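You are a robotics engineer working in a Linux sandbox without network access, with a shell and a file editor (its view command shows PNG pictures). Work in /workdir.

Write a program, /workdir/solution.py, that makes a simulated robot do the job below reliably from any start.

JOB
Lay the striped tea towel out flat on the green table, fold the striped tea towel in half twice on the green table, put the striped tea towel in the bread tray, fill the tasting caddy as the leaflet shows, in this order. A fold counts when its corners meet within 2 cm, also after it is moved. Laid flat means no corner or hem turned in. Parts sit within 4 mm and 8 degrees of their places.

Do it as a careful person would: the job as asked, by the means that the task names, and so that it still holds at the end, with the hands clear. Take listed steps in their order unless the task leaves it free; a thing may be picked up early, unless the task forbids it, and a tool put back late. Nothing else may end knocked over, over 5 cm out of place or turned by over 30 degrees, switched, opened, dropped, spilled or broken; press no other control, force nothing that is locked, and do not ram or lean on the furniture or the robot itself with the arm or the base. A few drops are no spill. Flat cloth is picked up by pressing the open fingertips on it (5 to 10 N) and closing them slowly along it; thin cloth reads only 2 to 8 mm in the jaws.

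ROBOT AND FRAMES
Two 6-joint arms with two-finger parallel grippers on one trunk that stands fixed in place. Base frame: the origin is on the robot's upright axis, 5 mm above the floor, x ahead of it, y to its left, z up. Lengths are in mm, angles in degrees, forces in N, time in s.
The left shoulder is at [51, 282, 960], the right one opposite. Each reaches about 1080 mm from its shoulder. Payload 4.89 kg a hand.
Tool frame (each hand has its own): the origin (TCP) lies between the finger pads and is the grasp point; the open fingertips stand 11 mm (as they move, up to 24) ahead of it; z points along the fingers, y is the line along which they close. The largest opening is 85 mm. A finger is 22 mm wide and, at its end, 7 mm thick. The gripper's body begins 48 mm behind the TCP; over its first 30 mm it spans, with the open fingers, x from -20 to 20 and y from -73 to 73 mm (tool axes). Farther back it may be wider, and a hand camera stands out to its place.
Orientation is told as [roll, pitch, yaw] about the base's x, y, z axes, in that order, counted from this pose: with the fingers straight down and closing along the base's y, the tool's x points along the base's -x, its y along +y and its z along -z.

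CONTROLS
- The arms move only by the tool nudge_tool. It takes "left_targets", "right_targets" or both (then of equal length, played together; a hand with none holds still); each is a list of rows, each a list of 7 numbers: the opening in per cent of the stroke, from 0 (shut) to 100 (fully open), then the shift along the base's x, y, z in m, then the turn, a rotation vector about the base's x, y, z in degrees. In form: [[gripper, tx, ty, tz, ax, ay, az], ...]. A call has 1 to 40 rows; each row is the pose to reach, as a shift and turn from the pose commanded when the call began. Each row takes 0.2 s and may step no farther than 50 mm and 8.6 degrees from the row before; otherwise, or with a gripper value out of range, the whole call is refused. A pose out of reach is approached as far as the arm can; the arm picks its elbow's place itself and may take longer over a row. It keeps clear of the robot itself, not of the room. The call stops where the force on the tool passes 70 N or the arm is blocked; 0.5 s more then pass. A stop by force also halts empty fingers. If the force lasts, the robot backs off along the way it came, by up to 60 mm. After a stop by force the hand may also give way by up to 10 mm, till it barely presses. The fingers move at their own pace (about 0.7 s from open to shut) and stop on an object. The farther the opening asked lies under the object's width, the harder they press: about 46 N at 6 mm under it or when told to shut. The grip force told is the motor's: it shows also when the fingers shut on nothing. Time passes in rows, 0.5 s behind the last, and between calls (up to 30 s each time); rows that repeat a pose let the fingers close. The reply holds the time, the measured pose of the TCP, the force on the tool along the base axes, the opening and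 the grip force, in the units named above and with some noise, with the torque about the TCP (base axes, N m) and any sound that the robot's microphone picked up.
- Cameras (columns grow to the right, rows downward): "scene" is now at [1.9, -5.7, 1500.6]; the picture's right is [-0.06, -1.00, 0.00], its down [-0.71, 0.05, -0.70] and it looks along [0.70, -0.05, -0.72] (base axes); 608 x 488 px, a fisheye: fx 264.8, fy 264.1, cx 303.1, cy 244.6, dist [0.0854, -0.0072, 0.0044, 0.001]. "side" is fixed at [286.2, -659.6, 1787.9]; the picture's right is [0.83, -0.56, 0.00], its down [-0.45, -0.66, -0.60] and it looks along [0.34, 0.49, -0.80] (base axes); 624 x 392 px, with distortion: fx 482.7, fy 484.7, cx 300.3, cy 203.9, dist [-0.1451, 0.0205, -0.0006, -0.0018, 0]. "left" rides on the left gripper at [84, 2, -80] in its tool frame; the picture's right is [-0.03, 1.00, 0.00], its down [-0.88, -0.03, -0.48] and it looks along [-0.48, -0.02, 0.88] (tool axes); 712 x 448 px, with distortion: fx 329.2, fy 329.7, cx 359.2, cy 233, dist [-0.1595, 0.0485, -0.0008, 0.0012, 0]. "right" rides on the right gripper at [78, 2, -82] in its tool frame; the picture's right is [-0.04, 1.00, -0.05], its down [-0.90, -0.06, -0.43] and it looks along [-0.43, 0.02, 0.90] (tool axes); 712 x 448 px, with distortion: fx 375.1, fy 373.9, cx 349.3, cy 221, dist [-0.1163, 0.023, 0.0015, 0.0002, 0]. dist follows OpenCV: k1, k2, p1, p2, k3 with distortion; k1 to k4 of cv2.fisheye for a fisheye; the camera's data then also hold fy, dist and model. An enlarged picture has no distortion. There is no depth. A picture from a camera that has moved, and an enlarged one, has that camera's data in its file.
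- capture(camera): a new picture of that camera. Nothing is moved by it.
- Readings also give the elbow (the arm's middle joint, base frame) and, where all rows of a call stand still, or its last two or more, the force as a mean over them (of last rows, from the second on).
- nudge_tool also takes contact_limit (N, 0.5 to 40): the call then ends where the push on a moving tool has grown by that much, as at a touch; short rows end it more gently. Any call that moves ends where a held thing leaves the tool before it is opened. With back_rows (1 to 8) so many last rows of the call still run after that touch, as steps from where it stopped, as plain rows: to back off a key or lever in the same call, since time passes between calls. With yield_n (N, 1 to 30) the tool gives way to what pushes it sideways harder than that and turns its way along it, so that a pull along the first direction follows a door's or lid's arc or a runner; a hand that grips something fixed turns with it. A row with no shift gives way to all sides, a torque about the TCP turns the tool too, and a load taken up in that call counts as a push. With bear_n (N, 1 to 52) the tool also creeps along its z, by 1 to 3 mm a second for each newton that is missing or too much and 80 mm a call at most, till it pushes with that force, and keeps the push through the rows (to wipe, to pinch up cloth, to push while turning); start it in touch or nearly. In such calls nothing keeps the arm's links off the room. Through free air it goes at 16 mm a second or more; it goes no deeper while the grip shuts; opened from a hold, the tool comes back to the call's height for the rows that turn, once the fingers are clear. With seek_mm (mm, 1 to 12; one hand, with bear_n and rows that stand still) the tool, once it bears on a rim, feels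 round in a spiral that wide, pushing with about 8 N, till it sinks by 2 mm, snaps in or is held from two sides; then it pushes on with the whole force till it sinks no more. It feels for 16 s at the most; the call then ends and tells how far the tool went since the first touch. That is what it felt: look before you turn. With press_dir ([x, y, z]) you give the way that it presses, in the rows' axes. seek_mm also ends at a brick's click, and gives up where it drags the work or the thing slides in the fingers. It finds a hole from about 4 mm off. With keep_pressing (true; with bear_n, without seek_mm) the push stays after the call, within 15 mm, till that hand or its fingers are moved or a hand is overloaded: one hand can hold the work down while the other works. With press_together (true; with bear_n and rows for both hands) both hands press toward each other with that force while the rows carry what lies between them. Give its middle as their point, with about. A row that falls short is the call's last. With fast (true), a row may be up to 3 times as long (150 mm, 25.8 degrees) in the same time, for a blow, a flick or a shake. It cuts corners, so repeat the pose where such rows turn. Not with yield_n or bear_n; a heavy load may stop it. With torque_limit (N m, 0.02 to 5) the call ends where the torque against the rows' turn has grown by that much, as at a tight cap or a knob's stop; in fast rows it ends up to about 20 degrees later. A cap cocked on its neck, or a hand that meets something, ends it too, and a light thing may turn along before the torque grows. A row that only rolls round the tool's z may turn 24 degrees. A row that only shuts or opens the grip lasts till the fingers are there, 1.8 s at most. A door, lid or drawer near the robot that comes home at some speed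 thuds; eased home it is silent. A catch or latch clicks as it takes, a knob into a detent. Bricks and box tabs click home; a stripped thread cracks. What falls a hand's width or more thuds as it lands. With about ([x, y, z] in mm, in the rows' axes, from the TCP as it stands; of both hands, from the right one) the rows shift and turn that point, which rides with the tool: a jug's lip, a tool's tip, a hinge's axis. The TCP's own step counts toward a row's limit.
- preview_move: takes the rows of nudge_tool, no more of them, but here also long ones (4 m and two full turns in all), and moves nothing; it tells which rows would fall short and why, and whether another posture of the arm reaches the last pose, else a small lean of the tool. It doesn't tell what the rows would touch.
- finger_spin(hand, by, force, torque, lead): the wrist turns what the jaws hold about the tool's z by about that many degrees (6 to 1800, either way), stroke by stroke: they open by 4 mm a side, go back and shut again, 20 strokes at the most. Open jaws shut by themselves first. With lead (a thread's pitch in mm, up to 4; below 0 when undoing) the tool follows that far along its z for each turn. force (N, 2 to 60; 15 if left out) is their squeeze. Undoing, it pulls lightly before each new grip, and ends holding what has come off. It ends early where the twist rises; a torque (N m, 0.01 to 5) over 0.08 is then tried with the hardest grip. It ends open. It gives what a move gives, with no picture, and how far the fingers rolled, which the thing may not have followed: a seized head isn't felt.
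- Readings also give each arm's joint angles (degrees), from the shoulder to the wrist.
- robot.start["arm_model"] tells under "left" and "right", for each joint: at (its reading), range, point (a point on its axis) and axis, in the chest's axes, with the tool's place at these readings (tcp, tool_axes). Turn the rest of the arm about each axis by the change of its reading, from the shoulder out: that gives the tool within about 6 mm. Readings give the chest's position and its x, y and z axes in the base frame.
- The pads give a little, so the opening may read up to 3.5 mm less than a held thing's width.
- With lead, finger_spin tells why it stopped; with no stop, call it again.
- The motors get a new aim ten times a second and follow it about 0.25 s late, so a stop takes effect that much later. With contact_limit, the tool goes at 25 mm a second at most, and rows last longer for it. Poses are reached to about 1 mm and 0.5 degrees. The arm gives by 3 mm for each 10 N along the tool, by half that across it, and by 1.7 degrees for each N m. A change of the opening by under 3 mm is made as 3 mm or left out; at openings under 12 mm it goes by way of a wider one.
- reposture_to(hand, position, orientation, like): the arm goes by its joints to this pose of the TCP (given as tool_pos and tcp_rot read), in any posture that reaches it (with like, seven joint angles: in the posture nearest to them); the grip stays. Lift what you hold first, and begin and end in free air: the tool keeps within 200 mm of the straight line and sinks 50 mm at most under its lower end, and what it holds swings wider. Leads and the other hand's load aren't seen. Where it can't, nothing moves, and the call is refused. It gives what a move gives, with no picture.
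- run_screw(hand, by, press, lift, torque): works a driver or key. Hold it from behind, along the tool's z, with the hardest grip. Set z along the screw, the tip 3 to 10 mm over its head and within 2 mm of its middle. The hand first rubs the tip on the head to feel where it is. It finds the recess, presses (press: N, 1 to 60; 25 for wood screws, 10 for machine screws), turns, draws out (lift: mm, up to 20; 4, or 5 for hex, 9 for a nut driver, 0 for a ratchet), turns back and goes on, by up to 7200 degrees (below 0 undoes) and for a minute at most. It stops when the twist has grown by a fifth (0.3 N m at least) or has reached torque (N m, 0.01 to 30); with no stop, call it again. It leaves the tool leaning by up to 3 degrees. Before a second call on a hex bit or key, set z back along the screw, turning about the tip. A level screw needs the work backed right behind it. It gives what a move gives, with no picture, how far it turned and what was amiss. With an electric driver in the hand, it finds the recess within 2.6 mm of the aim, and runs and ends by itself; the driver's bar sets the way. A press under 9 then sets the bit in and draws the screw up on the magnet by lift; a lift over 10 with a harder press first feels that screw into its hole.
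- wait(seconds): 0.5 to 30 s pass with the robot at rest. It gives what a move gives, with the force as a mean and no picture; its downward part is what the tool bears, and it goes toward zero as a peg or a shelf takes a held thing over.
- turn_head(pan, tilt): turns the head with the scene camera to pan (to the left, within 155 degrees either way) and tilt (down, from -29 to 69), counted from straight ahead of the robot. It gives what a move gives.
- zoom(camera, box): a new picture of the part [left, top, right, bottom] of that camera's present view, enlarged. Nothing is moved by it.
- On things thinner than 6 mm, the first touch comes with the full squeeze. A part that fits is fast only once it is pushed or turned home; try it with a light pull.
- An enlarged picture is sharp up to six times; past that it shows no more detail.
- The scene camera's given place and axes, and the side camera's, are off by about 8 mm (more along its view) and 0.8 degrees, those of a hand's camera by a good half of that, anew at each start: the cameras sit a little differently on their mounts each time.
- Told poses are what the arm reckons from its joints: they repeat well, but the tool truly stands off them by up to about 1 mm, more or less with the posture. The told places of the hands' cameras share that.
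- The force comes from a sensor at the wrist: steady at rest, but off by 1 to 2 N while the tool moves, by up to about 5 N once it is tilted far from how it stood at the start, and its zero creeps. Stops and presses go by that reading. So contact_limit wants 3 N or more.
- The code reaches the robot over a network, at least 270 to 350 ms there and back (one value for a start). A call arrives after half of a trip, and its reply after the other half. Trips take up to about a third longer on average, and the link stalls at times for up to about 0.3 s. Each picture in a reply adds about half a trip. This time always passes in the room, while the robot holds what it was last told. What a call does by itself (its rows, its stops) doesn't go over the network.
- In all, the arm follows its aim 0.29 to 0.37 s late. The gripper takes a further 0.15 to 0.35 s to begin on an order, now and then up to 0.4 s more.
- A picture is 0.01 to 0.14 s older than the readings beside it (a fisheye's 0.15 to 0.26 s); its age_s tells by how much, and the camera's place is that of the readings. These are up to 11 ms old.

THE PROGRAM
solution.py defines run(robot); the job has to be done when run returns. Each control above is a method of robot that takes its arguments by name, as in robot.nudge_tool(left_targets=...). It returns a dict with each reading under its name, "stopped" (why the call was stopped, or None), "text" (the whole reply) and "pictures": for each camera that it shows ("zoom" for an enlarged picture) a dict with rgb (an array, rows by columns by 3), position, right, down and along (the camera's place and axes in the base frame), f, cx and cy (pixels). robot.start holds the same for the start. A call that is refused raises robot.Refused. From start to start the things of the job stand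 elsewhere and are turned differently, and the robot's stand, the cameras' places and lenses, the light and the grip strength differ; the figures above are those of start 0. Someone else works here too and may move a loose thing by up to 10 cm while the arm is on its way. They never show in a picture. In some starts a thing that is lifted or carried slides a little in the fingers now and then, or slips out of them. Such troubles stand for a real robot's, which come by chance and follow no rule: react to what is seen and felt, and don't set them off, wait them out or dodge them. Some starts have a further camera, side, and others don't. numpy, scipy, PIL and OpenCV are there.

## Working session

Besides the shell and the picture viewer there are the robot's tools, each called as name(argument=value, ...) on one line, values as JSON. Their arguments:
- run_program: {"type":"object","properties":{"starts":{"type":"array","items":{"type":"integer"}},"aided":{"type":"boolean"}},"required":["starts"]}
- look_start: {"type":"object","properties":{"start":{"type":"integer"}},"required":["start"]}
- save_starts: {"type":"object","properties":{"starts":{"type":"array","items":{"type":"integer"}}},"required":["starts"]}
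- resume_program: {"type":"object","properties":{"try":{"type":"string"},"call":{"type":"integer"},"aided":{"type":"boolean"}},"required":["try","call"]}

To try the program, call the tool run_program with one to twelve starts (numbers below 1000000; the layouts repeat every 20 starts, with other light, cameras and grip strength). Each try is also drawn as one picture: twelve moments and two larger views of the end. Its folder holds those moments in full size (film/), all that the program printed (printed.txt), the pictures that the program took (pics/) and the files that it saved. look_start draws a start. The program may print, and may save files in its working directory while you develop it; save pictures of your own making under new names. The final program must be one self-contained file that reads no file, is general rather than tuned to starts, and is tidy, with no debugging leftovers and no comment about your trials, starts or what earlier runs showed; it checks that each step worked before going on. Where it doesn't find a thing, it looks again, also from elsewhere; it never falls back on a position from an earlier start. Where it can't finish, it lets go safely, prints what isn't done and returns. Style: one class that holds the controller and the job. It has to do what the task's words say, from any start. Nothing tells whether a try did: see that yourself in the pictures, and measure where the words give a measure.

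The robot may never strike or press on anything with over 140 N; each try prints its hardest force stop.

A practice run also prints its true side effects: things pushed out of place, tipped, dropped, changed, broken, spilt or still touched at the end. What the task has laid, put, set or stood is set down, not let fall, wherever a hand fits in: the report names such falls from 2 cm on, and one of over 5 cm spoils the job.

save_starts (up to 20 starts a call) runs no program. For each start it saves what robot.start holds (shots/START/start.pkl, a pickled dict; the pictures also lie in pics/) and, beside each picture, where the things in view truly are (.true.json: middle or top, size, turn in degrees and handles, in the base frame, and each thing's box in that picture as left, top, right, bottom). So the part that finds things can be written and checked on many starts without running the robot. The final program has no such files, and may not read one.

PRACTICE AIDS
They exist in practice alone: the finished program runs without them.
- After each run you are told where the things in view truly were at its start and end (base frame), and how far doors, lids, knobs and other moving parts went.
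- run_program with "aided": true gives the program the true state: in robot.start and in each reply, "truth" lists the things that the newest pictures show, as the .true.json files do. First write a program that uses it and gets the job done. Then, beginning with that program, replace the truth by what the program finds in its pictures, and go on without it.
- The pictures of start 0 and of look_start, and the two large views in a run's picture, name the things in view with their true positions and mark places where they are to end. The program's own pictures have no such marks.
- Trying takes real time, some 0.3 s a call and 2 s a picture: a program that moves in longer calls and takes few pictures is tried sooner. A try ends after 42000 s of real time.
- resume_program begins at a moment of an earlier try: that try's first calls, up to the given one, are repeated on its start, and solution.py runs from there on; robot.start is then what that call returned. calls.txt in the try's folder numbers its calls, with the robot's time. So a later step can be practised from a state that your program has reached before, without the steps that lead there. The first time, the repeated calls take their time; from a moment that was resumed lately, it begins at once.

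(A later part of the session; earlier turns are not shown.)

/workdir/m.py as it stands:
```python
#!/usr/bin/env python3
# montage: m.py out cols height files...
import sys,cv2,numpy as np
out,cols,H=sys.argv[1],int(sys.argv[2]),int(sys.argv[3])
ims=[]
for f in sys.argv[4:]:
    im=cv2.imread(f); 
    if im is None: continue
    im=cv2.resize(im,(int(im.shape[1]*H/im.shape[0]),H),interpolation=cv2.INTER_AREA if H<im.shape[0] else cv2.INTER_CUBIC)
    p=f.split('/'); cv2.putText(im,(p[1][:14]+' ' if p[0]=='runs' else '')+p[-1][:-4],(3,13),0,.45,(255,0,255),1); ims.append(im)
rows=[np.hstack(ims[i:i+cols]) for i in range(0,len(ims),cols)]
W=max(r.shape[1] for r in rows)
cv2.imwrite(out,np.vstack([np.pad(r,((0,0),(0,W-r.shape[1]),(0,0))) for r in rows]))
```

run_program(starts=[40,41,42,43,44,47], aided=true)

```text
start 40: the program ran to its end; ended at 698 s after 244 calls; force stops 0; side effects: none; picture: runs/042_start40/film.png
truly, at the start (base frame, mm): striped tea towel middle [772.0, 56.0, 761.0], its own corners [[882.0, 36.0, 736.0], [822.0, 92.0, 739.0], [730.0, -36.0, 736.0], [674.0, 41.0, 758.0]], 15% lying open; green table top [872.0, 38.0, 735.0], turned -92.0 degrees; bread tray top [768.0, 340.0, 740.0], turned -126.0 degrees; strawberry jam jar middle [692.0, -264.0, 757.0], turned -157.0 degrees; spoon pot middle [850.0, -169.0, 759.0], turned 168.0 degrees; marmalade jar middle [652.0, -214.0, 757.0], turned -177.0 degrees; spoon pot middle [916.0, -261.0, 759.0], turned -167.0 degrees; blueberry jam jar middle [685.0, -122.0, 757.0], turned -146.0 degrees; spoon pot middle [934.0, -337.0, 759.0], turned -165.0 degrees; plain mini bagel middle [602.0, -485.0, 747.0], turned -170.0 degrees; cocoa mini bagel middle [725.0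, -485.0, 747.0], turned -84.0 degrees; green tea mini bagel middle [638.0, -569.0, 747.0], turned 57.0 degrees; tasting caddy middle [807.0, -296.0, 746.0], turned -93.0 degrees; bread tray middle [768.0, 340.0, 750.0], turned -126.0 degrees; plain mini bagel middle [761.0, -569.0, 747.0], turned -140.0 degrees; collar middle [632.0, -658.0, 742.0], turned -168.0 degrees
truly, at the end (base frame, mm): striped tea towel middle [799.0, 2.0, 739.0], its own corners [[1010.0, 129.0, 737.0], [980.0, -145.0, 756.0], [589.0, -119.0, 749.0], [602.0, 151.0, 736.0]], 94% lying open; green table top [872.0, 38.0, 735.0], turned -92.0 degrees; bread tray top [768.0, 340.0, 740.0], turned -126.0 degrees; strawberry jam jar middle [692.0, -264.0, 757.0], turned -157.0 degrees; spoon pot middle [602.0, -348.0, 759.0], turned 158.0 degrees; marmalade jar middle [652.0, -214.0, 757.0], turned -177.0 degrees; spoon pot middle [916.0, -261.0, 759.0], turned -167.0 degrees; blueberry jam jar middle [665.0, -325.0, 757.0], turned -163.0 degrees; spoon pot middle [934.0, -337.0, 759.0], turned -165.0 degrees; tasting caddy middle [807.0, -296.0, 746.0], turned -93.0 degrees; bread tray middle [768.0, 340.0, 750.0], turned -126.0 degrees; leaflet middle [1109.0, -107.0, 876.0], turned -101.0 degrees

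start 41: the program ran to its end; ended at 480 s after 174 calls; force stops 0; side effects: none; picture: runs/042_start41/film.png
truly, at the start (base frame, mm): striped tea towel middle [795.0, 90.0, 754.0], its own corners [[873.0, 68.0, 739.0], [786.0, 148.0, 736.0], [741.0, 138.0, 740.0], [785.0, 108.0, 785.0]], 18% lying open; green table top [870.0, 93.0, 735.0], turned -88.0 degrees; bread tray top [904.0, 388.0, 740.0], turned -111.0 degrees; strawberry jam jar middle [646.0, -91.0, 755.0], turned -153.0 degrees; spoon pot middle [935.0, -60.0, 758.0], turned 148.0 degrees; marmalade jar middle [681.0, -211.0, 755.0], turned 159.0 degrees; spoon pot middle [939.0, -230.0, 758.0], turned 178.0 degrees; blueberry jam jar middle [683.0, -288.0, 755.0], turned -174.0 degrees; spoon pot middle [994.0, -288.0, 758.0], turned 165.0 degrees; bread tray middle [904.0, 388.0, 751.0], turned -111.0 degrees; plain mini bagel middle [660.0, -405.0, 747.0], turned -115.0 degrees; green tea mini bagel middle [657.0, -533.0, 747.0], turned 46.0 degrees; cocoa mini bagel middle [780.0, -438.0, 747.0], turned -95.0 degrees; folded yellow t-shirt middle [791.0, 668.0, 784.0]; tasting caddy middle [818.0, -245.0, 745.0], turned -103.0 degrees; folded yellow t-shirt middle [797.0, 667.0, 764.0]
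truly, at the end (base frame, mm): striped tea towel middle [791.0, 60.0, 738.0], its own corners [[998.0, -88.0, 736.0], [965.0, 172.0, 739.0], [584.0, 202.0, 738.0], [598.0, -82.0, 736.0]], 91% lying open; green table top [870.0, 93.0, 735.0], turned -88.0 degrees; bread tray top [904.0, 388.0, 740.0], turned -111.0 degrees; strawberry jam jar middle [623.0, -310.0, 755.0], turned -171.0 degrees; spoon pot middle [935.0, -315.0, 758.0], turned 92.0 degrees; marmalade jar middle [681.0, -211.0, 755.0], turned 159.0 degrees; spoon pot middle [939.0, -230.0, 758.0], turned 178.0 degrees; blueberry jam jar middle [683.0, -288.0, 755.0], turned -174.0 degrees; spoon pot middle [994.0, -288.0, 758.0], turned 165.0 degrees; tasting caddy middle [818.0, -245.0, 745.0], turned -103.0 degrees; bread tray middle [904.0, 388.0, 751.0], turned -111.0 degrees; leaflet middle [1136.0, -26.0, 870.0], turned -91.0 degrees

start 42: the program ran to its end; ended at 449 s after 162 calls; force stops 0; side effects: none; picture: runs/042_start42/film.png
truly, at the start (base frame, mm): striped tea towel middle [704.0, -16.0, 761.0], its own corners [[753.0, 19.0, 742.0], [677.0, 84.0, 742.0], [643.0, 11.0, 742.0], [705.0, -3.0, 809.0]], 19% lying open; green table top [873.0, 50.0, 741.0], turned -91.0 degrees; bread tray top [782.0, 296.0, 746.0], turned -103.0 degrees; strawberry jam jar middle [932.0, -339.0, 764.0], turned -142.0 degrees; spoon pot middle [942.0, -197.0, 766.0], turned 162.0 degrees; marmalade jar middle [613.0, -328.0, 764.0], turned 167.0 degrees; spoon pot middle [966.0, -277.0, 766.0], turned -150.0 degrees; blueberry jam jar middle [671.0, -250.0, 764.0], turned 163.0 degrees; spoon pot middle [670.0, -163.0, 766.0], turned -174.0 degrees; plain mini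 bagel middle [652.0, -421.0, 753.0], turned -91.0 degrees; cocoa mini bagel middle [767.0, -478.0, 753.0], turned -67.0 degrees; green tea mini bagel middle [635.0, -556.0, 753.0], turned 26.0 degrees; tasting caddy middle [818.0, -279.0, 753.0], turned -91.0 degrees; dowel middle [898.0, -483.0, 816.0], turned 175.0 degrees; dowel middle [894.0, -528.0, 816.0], turned 175.0 degrees; plain mini bagel middle [735.0, -584.0, 753.0], turned -155.0 degrees
truly, at the end (base frame, mm): striped tea towel middle [780.0, -21.0, 753.0], its own corners [[739.0, 42.0, 745.0], [633.0, -37.0, 744.0], [792.0, 42.0, 742.0], [876.0, 3.0, 744.0]], 28% lying open; green table top [873.0, 50.0, 741.0], turned -91.0 degrees; bread tray top [782.0, 296.0, 746.0], turned -103.0 degrees; strawberry jam jar middle [932.0, -339.0, 764.0], turned -142.0 degrees; spoon pot middle [606.0, -260.0, 766.0], turned 144.0 degrees; marmalade jar middle [613.0, -328.0, 764.0], turned 167.0 degrees; spoon pot middle [966.0, -277.0, 766.0], turned -150.0 degrees; blueberry jam jar middle [671.0, -250.0, 764.0], turned 163.0 degrees; spoon pot middle [679.0, -350.0, 766.0], turned 169.0 degrees; tasting caddy middle [818.0, -279.0, 753.0], turned -91.0 degrees; bread tray middle [782.0, 296.0, 755.0], turned -103.0 degrees; leaflet middle [1164.0, -138.0, 876.0], turned -91.0 degrees

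start 43: the program ran to its end; ended at 410 s after 147 calls; force stops 0; side effects: none; picture: runs/042_start43/film.png
truly, at the start (base frame, mm): striped tea towel middle [761.0, 39.0, 748.0], its own corners [[887.0, 44.0, 743.0], [784.0, 77.0, 732.0], [707.0, 26.0, 732.0], [771.0, 63.0, 767.0]], 20% lying open; green table top [885.0, 50.0, 731.0], turned -90.0 degrees; bread tray top [794.0, 334.0, 736.0], turned -104.0 degrees; strawberry jam jar middle [888.0, -104.0, 753.0], turned -165.0 degrees; spoon pot middle [932.0, -364.0, 756.0], turned -148.0 degrees; marmalade jar middle [966.0, -268.0, 753.0], turned -164.0 degrees; spoon pot middle [704.0, -214.0, 756.0], turned -173.0 degrees; blueberry jam jar middle [731.0, -98.0, 753.0], turned -153.0 degrees; spoon pot middle [631.0, -333.0, 756.0], turned 178.0 degrees; plain mini bagel middle [635.0, -456.0, 744.0], turned -107.0 degrees; green tea mini bagel middle [664.0, -553.0, 744.0], turned 7.0 degrees; cocoa mini bagel middle [780.0, -477.0, 744.0], turned -48.0 degrees; tasting caddy middle [821.0, -277.0, 742.0], turned -111.0 degrees; bread tray middle [794.0, 334.0, 747.0], turned -104.0 degrees; dowel middle [880.0, -532.0, 807.0], turned -150.0 degrees; plain mini bagel middle [801.0, -568.0, 744.0], turned 165.0 degrees
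truly, at the end (base frame, mm): striped tea towel middle [801.0, 47.0, 734.0], its own corners [[1002.0, -101.0, 732.0], [948.0, 154.0, 732.0], [642.0, 159.0, 733.0], [610.0, -96.0, 732.0]], 91% lying open; green table top [885.0, 50.0, 731.0], turned -90.0 degrees; bread tray top [794.0, 334.0, 736.0], turned -104.0 degrees; strawberry jam jar middle [642.0, -240.0, 753.0], turned -168.0 degrees; spoon pot middle [932.0, -364.0, 756.0], turned -148.0 degrees; marmalade jar middle [966.0, -268.0, 753.0], turned -164.0 degrees; spoon pot middle [704.0, -214.0, 756.0], turned -173.0 degrees; blueberry jam jar middle [692.0, -297.0, 753.0], turned -168.0 degrees; spoon pot middle [631.0, -333.0, 756.0], turned 178.0 degrees; bread tray middle [794.0, 334.0, 747.0], turned -104.0 degrees; tasting caddy middle [821.0, -277.0, 742.0], turned -111.0 degrees; leaflet middle [1159.0, -57.0, 873.0], turned -85.0 degrees

start 44: the program ran to its end; ended at 438 s after 155 calls; force stops 0; side effects: none; picture: runs/042_start44/film.png
truly, at the start (base frame, mm): striped tea towel middle [722.0, -36.0, 762.0], its own corners [[790.0, -41.0, 754.0], [773.0, 28.0, 741.0], [632.0, -66.0, 741.0], [697.0, -7.0, 751.0]], 16% lying open; green table top [874.0, -18.0, 740.0], turned -95.0 degrees; bread tray top [799.0, 239.0, 745.0], turned -98.0 degrees; strawberry jam jar middle [664.0, -332.0, 764.0], turned 156.0 degrees; spoon pot middle [827.0, -146.0, 766.0], turned -165.0 degrees; marmalade jar middle [901.0, -408.0, 764.0], turned 133.0 degrees; spoon pot middle [664.0, -422.0, 766.0], turned -173.0 degrees; blueberry jam jar middle [925.0, -321.0, 764.0], turned 171.0 degrees; spoon pot middle [705.0, -168.0, 766.0], turned 159.0 degrees;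 plain mini bagel middle [596.0, -492.0, 752.0], turned -137.0 degrees; bread tray middle [799.0, 239.0, 755.0], turned -98.0 degrees; cocoa mini bagel middle [701.0, -536.0, 752.0], turned -83.0 degrees; tasting caddy middle [796.0, -338.0, 752.0], turned -96.0 degrees; green tea mini bagel middle [610.0, -613.0, 752.0], turned 61.0 degrees; plain mini bagel middle [708.0, -634.0, 752.0], turned -176.0 degrees; dowel middle [849.0, -569.0, 814.0], turned -150.0 degrees
truly, at the end (base frame, mm): striped tea towel middle [786.0, -70.0, 743.0], its own corners [[627.0, -232.0, 741.0], [569.0, 38.0, 743.0], [931.0, 69.0, 773.0], [914.0, -193.0, 743.0]], 78% lying open; green table top [874.0, -18.0, 740.0], turned -95.0 degrees; bread tray top [799.0, 239.0, 745.0], turned -98.0 degrees; strawberry jam jar middle [664.0, -332.0, 764.0], turned 156.0 degrees; spoon pot middle [599.0, -397.0, 766.0], turned 178.0 degrees; marmalade jar middle [901.0, -408.0, 764.0], turned 133.0 degrees; spoon pot middle [664.0, -422.0, 766.0], turned -173.0 degrees; blueberry jam jar middle [925.0, -321.0, 764.0], turned 171.0 degrees; spoon pot middle [580.0, -332.0, 766.0], turned 119.0 degrees; tasting caddy middle [796.0, -338.0, 752.0], turned -96.0 degrees; bread tray middle [799.0, 239.0, 755.0], turned -98.0 degrees; leaflet middle [1113.0, -179.0, 880.0], turned -80.0 degrees

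start 47: the program ran to its end; ended at 605 s after 235 calls; force stops 0; side effects: none; picture: runs/042_start47/film.png
truly, at the start (base frame, mm): striped tea towel middle [770.0, -121.0, 747.0], its own corners [[891.0, -66.0, 741.0], [789.0, -95.0, 732.0], [660.0, -137.0, 732.0], [789.0, -89.0, 774.0]], 19% lying open; green table top [901.0, -71.0, 731.0], turned -95.0 degrees; bread tray top [857.0, 141.0, 736.0], turned -86.0 degrees; strawberry jam jar middle [618.0, -327.0, 751.0], turned 173.0 degrees; spoon pot middle [921.0, -249.0, 754.0], turned 158.0 degrees; marmalade jar middle [986.0, -453.0, 751.0], turned 148.0 degrees; spoon pot middle [923.0, -355.0, 754.0], turned 163.0 degrees; blueberry jam jar middle [668.0, -420.0, 751.0], turned 175.0 degrees; spoon pot middle [690.0, -204.0, 754.0], turned 173.0 degrees; bread tray middle [857.0, 141.0, 747.0], turned -86.0 degrees; plain mini bagel middle [621.0, -528.0, 742.0], turned -133.0 degrees; tasting caddy middle [821.0, -390.0, 741.0], turned -66.0 degrees; cocoa mini bagel middle [758.0, -582.0, 742.0], turned -60.0 degrees; dowel middle [889.0, -599.0, 808.0], turned -172.0 degrees; green tea mini bagel middle [628.0, -678.0, 742.0], turned 71.0 degrees; plain mini bagel middle [744.0, -671.0, 742.0], turned -173.0 degrees
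truly, at the end (base frame, mm): striped tea towel middle [796.0, -113.0, 747.0], its own corners [[714.0, -62.0, 732.0], [728.0, -184.0, 733.0], [769.0, -126.0, 736.0], [850.0, -77.0, 776.0]], 24% lying open; green table top [901.0, -71.0, 731.0], turned -95.0 degrees; bread tray top [858.0, 172.0, 736.0], turned -86.0 degrees; strawberry jam jar middle [618.0, -327.0, 751.0], turned 173.0 degrees; spoon pot middle [607.0, -445.0, 754.0], turned 144.0 degrees; marmalade jar middle [986.0, -453.0, 751.0], turned 148.0 degrees; spoon pot middle [948.0, -395.0, 754.0], turned 160.0 degrees; blueberry jam jar middle [668.0, -420.0, 751.0], turned 175.0 degrees; spoon pot middle [735.0, -463.0, 754.0], turned 150.0 degrees; tasting caddy middle [821.0, -390.0, 741.0], turned -66.0 degrees; bread tray middle [858.0, 172.0, 747.0], turned -86.0 degrees; leaflet middle [1117.0, -202.0, 854.0], turned -86.0 degrees
```

```bash
cd /workdir; python3 story.py 042 caddy fill touch| cut -c1-900; python3 m.py v/a.png 6 270 $(ls runs/042_start4[012]/see*.png | grep -v "see0[12]" | head -48)
```

```text
042_start40 real=2092 [01] see_things [03] take_overhang=F take_tip=F unfurl [07] hang: trail [09] taut:384/1.3/1.6 [11] taut:232/1.6/1.6 open?:1.0/0.0 [13] #162  right hand out of reach, approached as far as the arm can: row 20 (ro slide=F take_tip=F [14] taut:175/1.6/1.6 [16] taut:211/1.6/1.6 open?:0.43/0.22 [18] taut:397/1.6/1.6 [20] taut:235/1.6/1.6 open?:0.0/0.31 unfurl [22] spread?:404/408/272/296/1.18/14/0.53/32 

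042_start41 real=1420 [01] see_things [03] hang: trail [05] taut:372/3.2/1.6 [07] taut:193/1.9/1.6 open?:0.11/0.26 unfurl [09] spread?:379/361/303/228/-2.97/43/0.6/58 rub over: hang: lay_out [13] spread?:394/405/277/290/-4.68/34/0.35/11 rub over: hang: lay_out [17] spread?:394/408/277/292/-5.03/32/0.35/13 

042_start42 real=1371 [01] see_things [03] hang: trail [05] taut:378/2.0/3.1 [07] taut:170/2.0/1.6 [09] take_overhang=F take_tip=F [10] taut:377/1.6/1.6 [12] slide=F take_tip=F [13] slide=F take_tip=F [14] slide=F take_tip=F fetch_corner=F unfurl [15] 

042_start43 real=1299 [01] see_things [03] hang: trail [05] taut:358/5.3/1.5 [07] taut:207/2.4/1.5 open?:0.0/0.26 unfurl [09] spread?:402/367/303/203/0.01/32/0.59/45 rub over: hang: lay_out [13] spread?:399/411/279/287/-2.79/29/0.44/8.2 spread?:399/411/279/287/-2.79/29/0.44/8.2 

042_start44 real=1194 [01] see_things [03] hang: trail [05] taut:397/2.4/2.0 [07] taut:397/2.4/1.5 [09] taut:249/1.5/1.5 open?:0.02/0.26 unfurl [11] #142  left hand out of reach, approached as far as the arm can: row 19 (row slide=F [12] #147  left hand out of reach, approached as far as the arm can: row 19 (row slide=F [13] #152  left hand out of reach, approached as far as the arm can: row 19 (row slide=F [14] spread?:381/325/283/266/1.99/21/0.49/-20 spread?:381/325/283/266/1.99/21/0.49/-20 

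042_start47 real=1405 shift_tray see_things [01] carry_part=F see_things [02] carry_part=F see_things [03] carry_part=F see_things [04] see_things [06] hang: trail [08] taut:397/1.6/3.2 [10] taut:202/1.6/1.9 open?:0.0/0.28 unfurl [12] spread?:383/400/296/205/-4.68/26/0.35/6.4 rub over: hang: lay_out [15] #205  left hand out of reach, approached as far as the arm can: row 17 (row slide=F [16] #210  left hand out of reach, approached as far as the arm can: row 17 (row slide=F [17] #215  left hand out of reach, approached as far as the arm can: row 17 (row slide=F [18] spread?:345/317/284/281/0.18/14/0.34/-0.1 rub over: take_overhang=F lay_out [20] 
```

View /workdir/v/a.png

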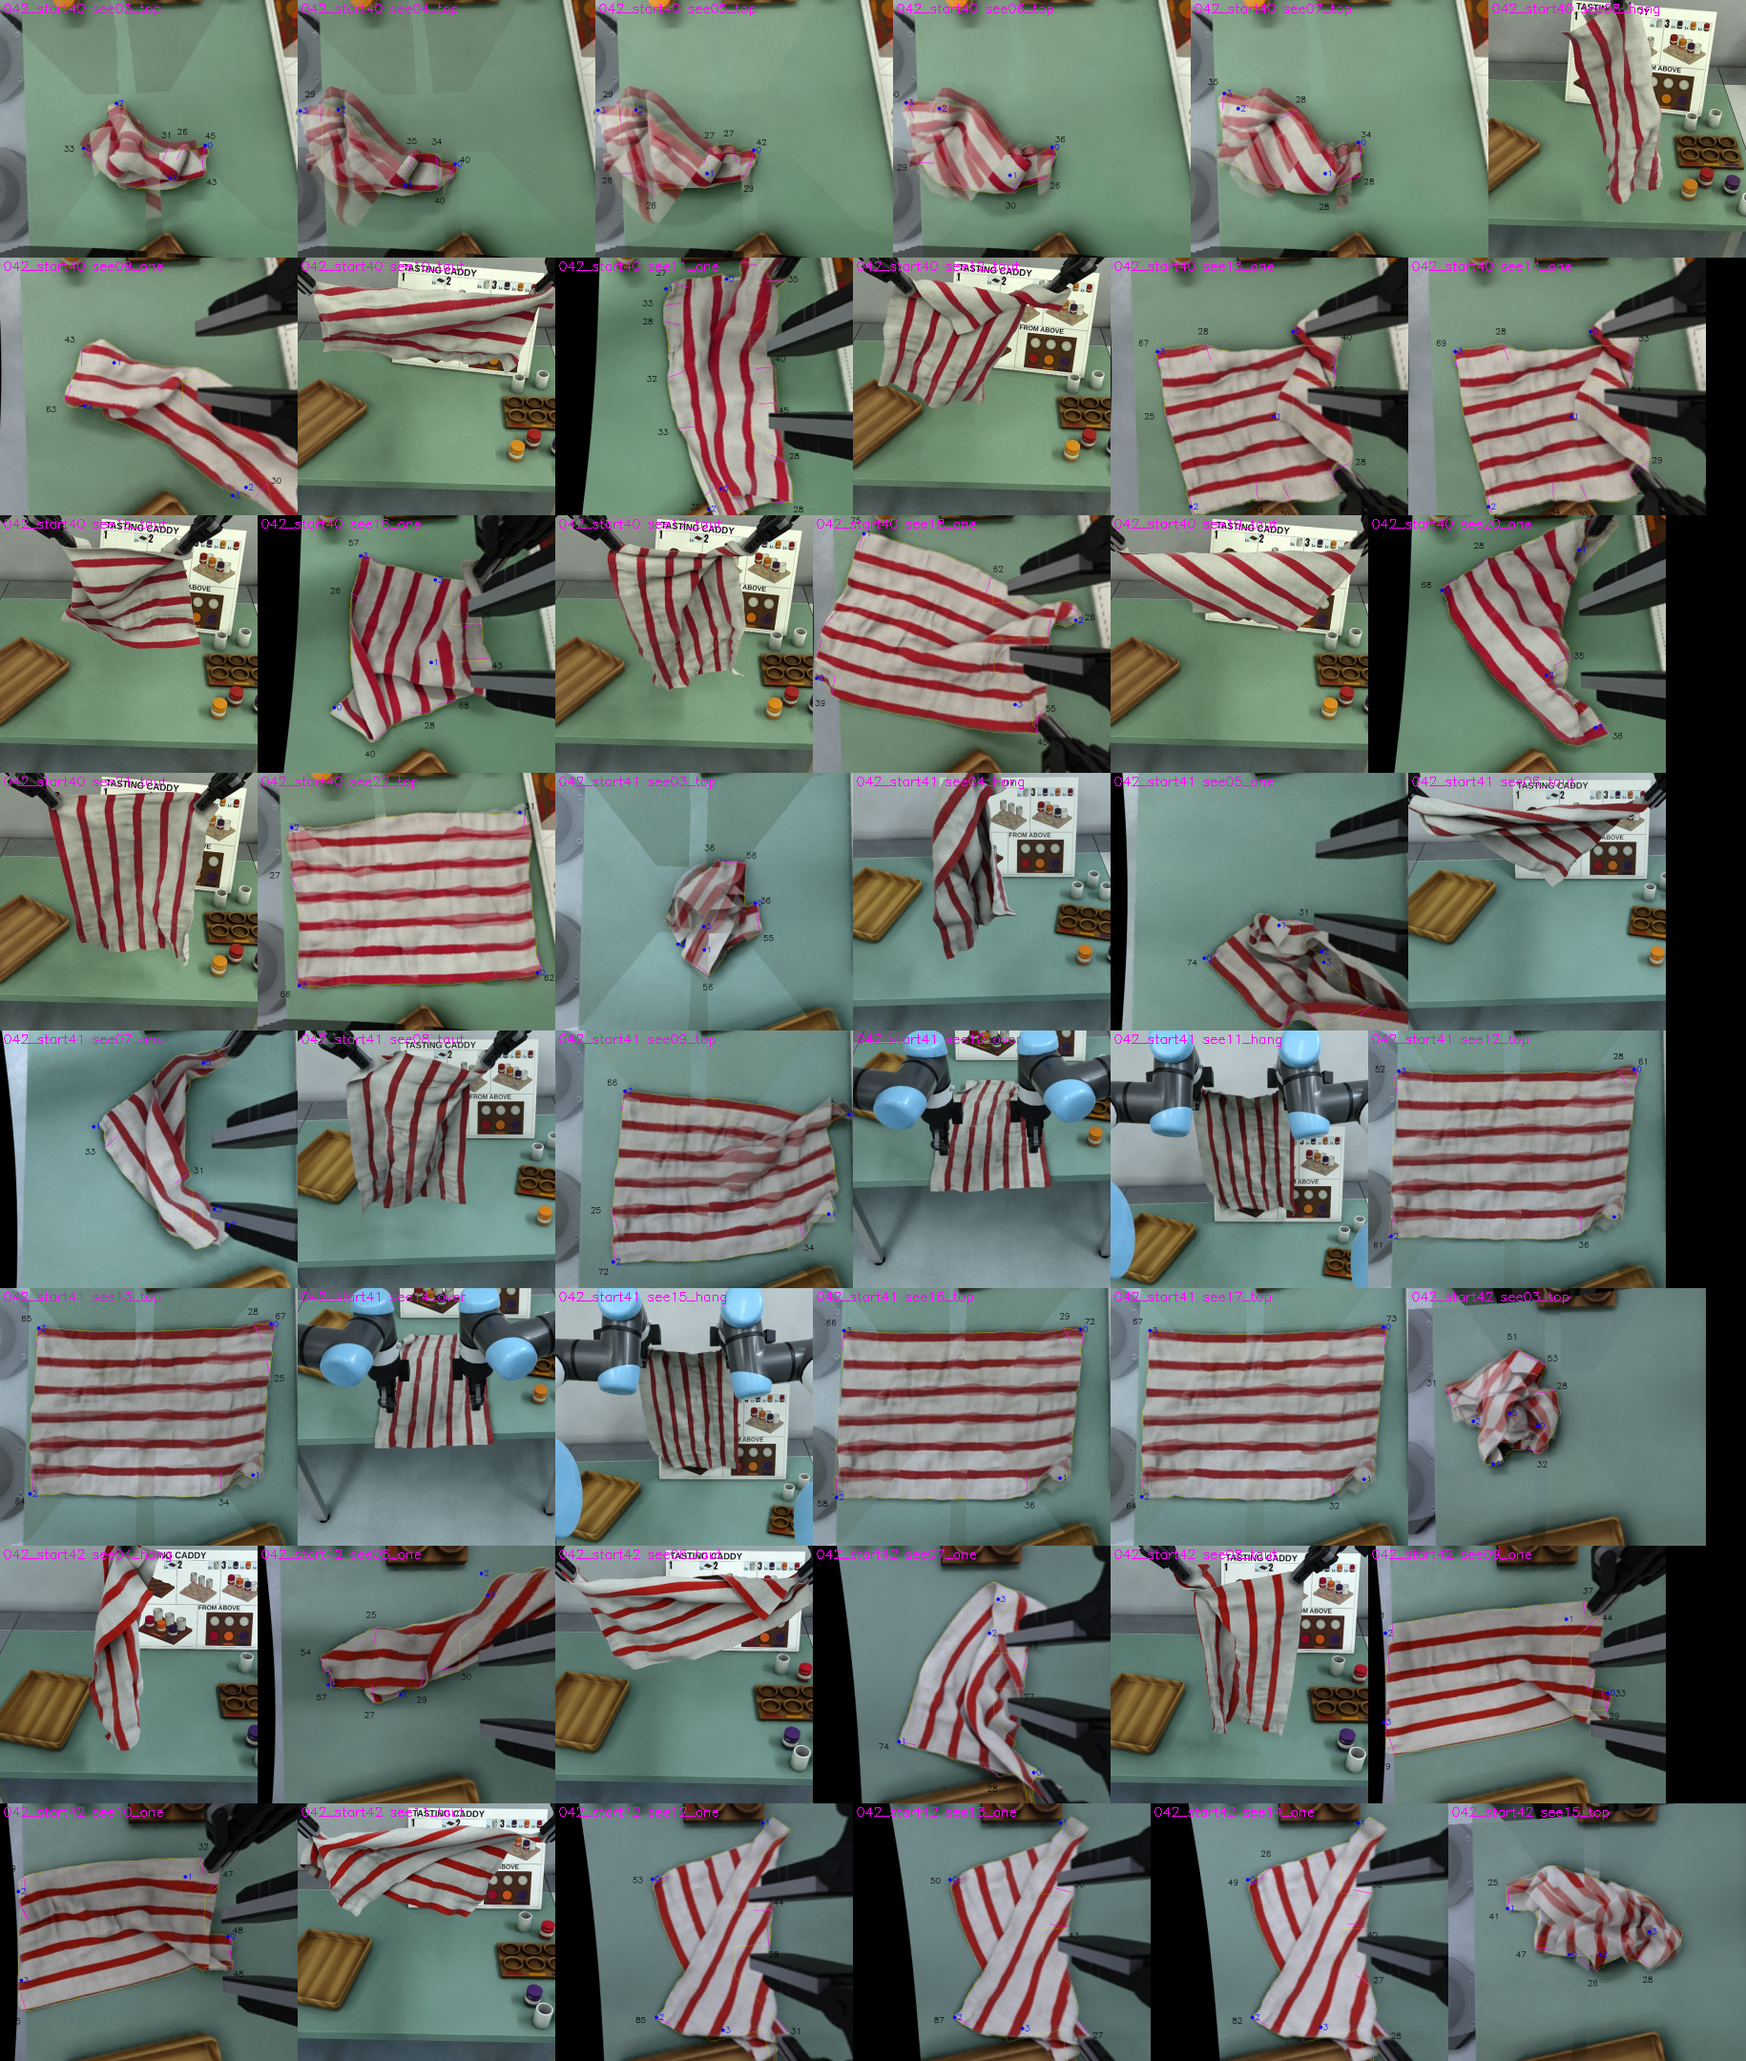

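```bash
cd /workdir && wc -l src/*.py && cat src/a_head.py src/d_towel.py
```

```text
  156 src/a_head.py
   57 src/b_calib.py
  193 src/c_things.py
  123 src/d_towel.py
  195 src/m_motion.py
  237 src/n_survey.py
  116 src/p_parts.py
  181 src/q_cloth.py
  305 src/r_towel.py
  187 src/s_fold.py
 1750 total
"""Lay a tea towel flat, fold it twice, put it in the bread tray and fill the tasting caddy.

Lengths are in mm and angles in degrees, in the base frame, unless a name says otherwise.
"""
import functools
import itertools

import cv2
import numpy as np
from scipy import ndimage, optimize
from scipy.spatial.transform import Rotation

STEPS = ("lay the towel flat", "fold it twice", "put it in the bread tray", "fill the tasting caddy")
HANDS = ("left", "right")
SIDE = {"left": 1.0, "right": -1.0}
OTHER = {"left": "right", "right": "left"}
UP = np.array([0.0, 0.0, 1.0])
FINGERS_DOWN = np.diag([-1.0, 1.0, -1.0])
CELL = 2.5
LEVELS = np.array([3.0, 26.0, 36.0, 56.0, 90.0, 130.0, 175.0, 240.0, 330.0])


class Trouble(Exception):
    """A step of the job could not be done."""


# ---------------------------------------------------------------- geometry

def unit(v):
    v = np.asarray(v, float)
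    return v / max(np.linalg.norm(v), 1e-9)


def dist(a, b):
    return float(np.linalg.norm(np.asarray(a, float) - b))


def heading(angle):
    return np.array([np.cos(np.radians(angle)), np.sin(np.radians(angle))])


def bearing(v):
    return float(np.degrees(np.arctan2(v[1], v[0])))


def across(v):
    return np.array([-v[1], v[0]])


def wrap(angle, period=360.0):
    return (angle + period / 2) % period - period / 2


def at(xy, z):
    """Points of the plane, put at a height."""
    xy = np.asarray(xy, float)[..., :2]
    return np.concatenate([xy, np.broadcast_to(z, xy.shape[:-1])[..., None]], axis=-1)


def turn(rotvec):
    return Rotation.from_rotvec(rotvec, degrees=True).as_matrix()


def turn_between(a, b):
    return Rotation.from_matrix(b @ a.T).as_rotvec(degrees=True)


def attitude(yaw=0.0, lean=0.0, toward=0.0):
    """Tool axes: fingers down and turned by yaw, then leant so that they point toward a bearing."""
    return turn(-lean * at(across(heading(toward)), 0.0)) @ turn(yaw * UP) @ FINGERS_DOWN


def raised(hold, height):
    """A hold (see TeaTable.hold) that is so much higher."""
    return hold + height * np.eye(6)[2]


def tip_reach(opening):
    """How far the fingertips stand ahead of the TCP."""
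    return float(np.interp(opening, [0, 35, 55, 70, 85], [24.0, 23.5, 20.5, 16.5, 11.0]))


@functools.lru_cache(64)
def finger_balls(opening):
    """Both fingers as balls (x, y, z, radius) in the tool frame."""
    half, tip = opening / 2, tip_reach(opening)
    shape = [(6, half + 4, tip - 5, 5.5), (5, half + 6, tip - 18, 7), (4, half + 9, tip - 32, 10),
             (0, half + 18, tip - 50, 18), (0, 38 + 0.18 * opening, -60, 22)]
    return np.unique([(a * x, b * y, z, r) for x, y, z, r in shape for a in (1, -1) for b in (1, -1)], axis=0)


# ---------------------------------------------------------------- cameras

def project(view, points):
    """Pixels of base-frame points; points that the lens cannot see land far outside the picture."""
    q = (np.asarray(points, float) - view["origin"]) @ view["axes"].T
    depth = np.maximum(q[..., 2], 1e-6)
    x, y = q[..., 0] / depth, q[..., 1] / depth
    r2 = np.minimum(x * x + y * y, 1e4)
    k = view["dist"]
    if view["fisheye"]:
        r = np.sqrt(r2) + 1e-12
        t = np.arctan(r)
        gain = t * np.polyval([k[3], k[2], k[1], k[0], 1.0], t * t) / r
        u, v = x * gain, y * gain
    else:
        gain = np.polyval([k[4], k[1], k[0], 1.0], r2)
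        u = x * gain + 2 * k[2] * x * y + k[3] * (r2 + 2 * x * x)
        v = y * gain + k[2] * (r2 + 2 * y * y) + 2 * k[3] * x * y
    pixels = np.stack([u, v], axis=-1) * view["focal"] + view["centre"]
    return np.where((r2 > (30.0 if view["fisheye"] else 3.0))[..., None], -1e4, pixels)


def rays(view, pixels):
    """Unit directions, in the base frame, of pixels."""
    pixels = np.asarray(pixels, float).reshape(-1, 1, 2)
    lens = np.diag([*view["focal"], 1.0])
    lens[:2, 2] = view["centre"]
    if view["fisheye"]:
        flat = cv2.fisheye.undistortPoints(pixels, lens, view["dist"])
    else:
        flat = cv2.undistortPointsIter(pixels, lens, view["dist"], None, None, (cv2.TERM_CRITERIA_COUNT, 30, 0))
    directions = at(flat[:, 0], 1.0) @ view["axes"]
    return directions / np.linalg.norm(directions, axis=1, keepdims=True)


def make_view(picture, error=np.zeros(6)):
    """A picture with its camera model; error is the mount's shift and turn in the camera's axes."""
    axes = np.array([picture["right"], picture["down"], picture["along"]], float)
    return {"rgb": np.asarray(picture["rgb"], np.uint8),
            "origin": np.asarray(picture["position"], float) + error[:3] @ axes,
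            "axes": turn(error[3:]) @ axes,
            "focal": np.array([picture["f"], picture.get("fy", picture["f"])], float),
            "centre": np.array([picture["cx"], picture["cy"]], float),
            "dist": np.asarray(picture.get("dist", np.zeros(5)), float),
            "fisheye": picture.get("model") == "fisheye"}


def sample(view, points, image=None):
    """What the picture shows at a 2-D array of base-frame points, and which of them it covers."""
    image = view["rgb"] if image is None else image
    pixels = project(view, points).astype(np.float32)
    seen = np.all((pixels >= 0) & (pixels <= np.array(image.shape[1::-1]) - 1), axis=-1)
    if "hidden" in view:
        seen &= cv2.remap(view["hidden"], pixels, None, cv2.INTER_NEAREST) == 0
    return cv2.remap(image, pixels, None, cv2.INTER_LINEAR), seen


def grid(low, high, step=1.0):
    """Plane points of a map whose columns run along x and whose rows run along y."""
    return np.stack(np.meshgrid(np.arange(low[0], high[0], step), np.arange(low[1], high[1], step)), axis=-1)


def ball_gap(a, b):
    """The least distance between two sets of balls (x, y, z, radius)."""
    return float((np.linalg.norm(a[:, None, :3] - b[:, :3], axis=-1) - a[:, None, 3] - b[:, 3]).min())


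# ---------------------------------------------------------------- the towel in pictures

TOWEL_LENGTH, TOWEL_WIDTH = 415.0, 285.0
STRIPE_PITCH, STRIPE_WIDTH = 47.5, 13.0
NAP = 5.0         # height of the cloth's face over the table
PINCH = 40.0      # opening from which the fingers gather cloth
HIGH = 450.0      # height at which the towel hangs free from two hands
WIDEST = 405.0    # span that leaves a diagonal just slack
OVERHANG = 26.0   # how far a hem is slid over the table's edge to be gripped
TIP_OVERHANG = 35.0  # the same for a corner
EDGE_LEAN = 48.0  # lean of the hand that grips it there


def tips(mask):
    """The convex points of an outline in a 1 mm map, as (point, bearing into the cloth, angle)."""
    line = ndimage.gaussian_filter1d(outline(mask), 1.5, axis=0, mode="wrap")
    back, on = (np.roll(line, shift, axis=0) - line for shift in (20, -20))
    first, second = (np.degrees(np.arctan2(v[:, 1], v[:, 0])) for v in (back, on))
    angle = (second - first) % 360
    peaks = np.flatnonzero((angle == ndimage.minimum_filter1d(angle, 25, mode="wrap")) & (angle < 168))
    return [(line[k], first[k] + angle[k] / 2, angle[k]) for k in peaks]


def match_corner(cloth, red, point, inward):
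    """How well a tip looks like a true corner, with stripes along one hem, and the bearing of its short hem."""
    along, over = np.meshgrid(np.arange(-10.0, 38, 4), np.arange(-11.0, 58, 2))
    inside = (along > 0) & (over > 0)
    nearness = np.exp(-np.hypot(along, over) / 45)
    apexes = point + grid((-4, -4), (5, 5), 2).reshape(-1, 2)
    matches = []
    for red_hem, side, swing in itertools.product((True, False), (1, -1), range(-24, 25, 6)):
        stripe = inside & ((over if red_hem else -over) % STRIPE_PITCH < STRIPE_WIDTH)
        long, short = inward + swing - side * 45, inward + swing + side * 45
        spots = apexes[:, None] + (along[..., None] * heading(long) + over[..., None] * heading(short)).reshape(-1, 2)
        has_cloth, has_red = (cv2.remap(image, spots.astype(np.float32), None, cv2.INTER_LINEAR) for image in (cloth, red))
        likeness = 1.0
        for region, seen in ((along < 0, 1 - has_cloth), (over < 0, 1 - has_cloth), (stripe, has_red),
                             (inside & ~stripe, has_cloth * (1 - has_red))):
            weights = (region * nearness).ravel()
            likeness = likeness * (seen @ weights) / weights.sum()
        matches.append((float(likeness.max()), short))
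    return max(matches)


def quadrangle(mask):
    """The corners of the four straight lines that an outline follows best."""
    line = outline(mask)
    corners = cv2.boxPoints(cv2.minAreaRect(line)).astype(float)
    for _ in range(2):
        sides = []
        for a, b in zip(corners, np.roll(corners, -1, axis=0)):
            along, off = placed(line - a, 0.0, -bearing(b - a)).T
            near = line[(abs(along / dist(a, b) - 0.5) < 0.45) & (abs(off) < 40)]
            sides.append(cv2.fitLine(near if len(near) > 5 else np.float32([a, b]), cv2.DIST_L1, 0, 0.01, 0.001)[:, 0])
        normals = [np.array([across(side[:2]) for side in pair]) for pair in zip(np.roll(sides, 1, axis=0), sides)]
        corners = np.array([np.linalg.lstsq(n, [n[0] @ a[2:], n[1] @ b[2:]], rcond=None)[0]
                            for n, a, b in zip(normals, np.roll(sides, 1, axis=0), sides)], float)
    return corners


def hem_point(towel, inside, direction):
    """Where a straight way from a point inside leaves the cloth."""
    line, cloth = along_line(towel, "mask", inside, inside + 300 * direction)
    return line[np.argmax(cloth < 0.5)]


def skew(corners):
    """By how much a quadrangle is out of square; below 0 where the diagonal from corner 1 to 3 is the shorter."""
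    a, b, c, d = corners
    return wrap(bearing(c + d - a - b) + 90 - bearing(a + d - b - c), 180)


def read_tips(mask, red, low):
    """The tips of the towel's outline, each with the bearings of the cloth behind it and of its short hem."""
    cloth, found = np.argwhere(mask)[:, ::-1], []
    for point, inward, angle in tips(mask):
        likeness, short = match_corner(mask.astype(np.float32), red, point, inward)
        behind = cloth[np.linalg.norm(cloth - point, axis=1) < 55].mean(axis=0)
        found.append({"point": low + point, "inward": bearing(behind - point), "angle": angle,
                      "likeness": likeness, "short": short})
    return found


def stripe_hull(mask, red, depth):
    """The cloth before the table's edge, which is told from the floor by its stripes only."""
    stripes = ndimage.binary_propagation(red & mask & (depth < 30), mask=red & (depth < 30))
    hull = np.zeros(mask.shape, np.uint8)
    if (stripes & (depth < 0)).any():
        cv2.fillConvexPoly(hull, cv2.convexHull(np.int32(np.argwhere(stripes)[:, ::-1])), 1)
    return (hull > 0) & (depth < 5)


def cloth_points(towel, margin=0):
    """The points of the table that the towel covers, so far inside its outline."""
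    return towel["low"] + np.argwhere(shrink(towel["mask"], margin))[:, ::-1]


def along_line(towel, layer, start, end):
    """The points of a line, and what one of the towel's maps holds there."""
    line = np.linspace(start, end, int(dist(start, end)) + 2)
    return line, cv2.remap(towel[layer].astype(np.float32), np.float32([line - towel["low"]]), None, cv2.INTER_LINEAR)[0]


def near_hem(towel, ahead):
    """The left and the right corner of a short hem that lies open toward the robot, or None."""
    cloth, hems = towel["low"] + outline(towel["mask"]), []
    for left, right in itertools.permutations([tip["point"] for tip in towel["tips"] if tip["angle"] < 135], 2):
        along, inward = unit(right - left), across(unit(right - left))
        if (0.8 < dist(left, right) / TOWEL_WIDTH < 1.15 and inward @ heading(ahead) > 0.8
                and ((cloth - left) @ inward).min() > -22):
            ends = left + 25 * inward - 8 * along, right + 25 * inward + 8 * along
            stripes = ndimage.label(ndimage.uniform_filter1d(along_line(towel, "red", *ends)[1], 5) > 0.3)[1]
            if stripes >= 5 and along_line(towel, "mask", *ends)[1].mean() > 0.85:
                hems.append((left, right))
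    return max(hems, key=lambda hem: dist(*hem), default=None)


def side_lengths(corners):
    """The lengths of a quadrangle's left and right side, and of its near and far side."""
    a, b, c, d = corners
    return np.array([[dist(a, d), dist(b, c)], [dist(a, b), dist(d, c)]])
```

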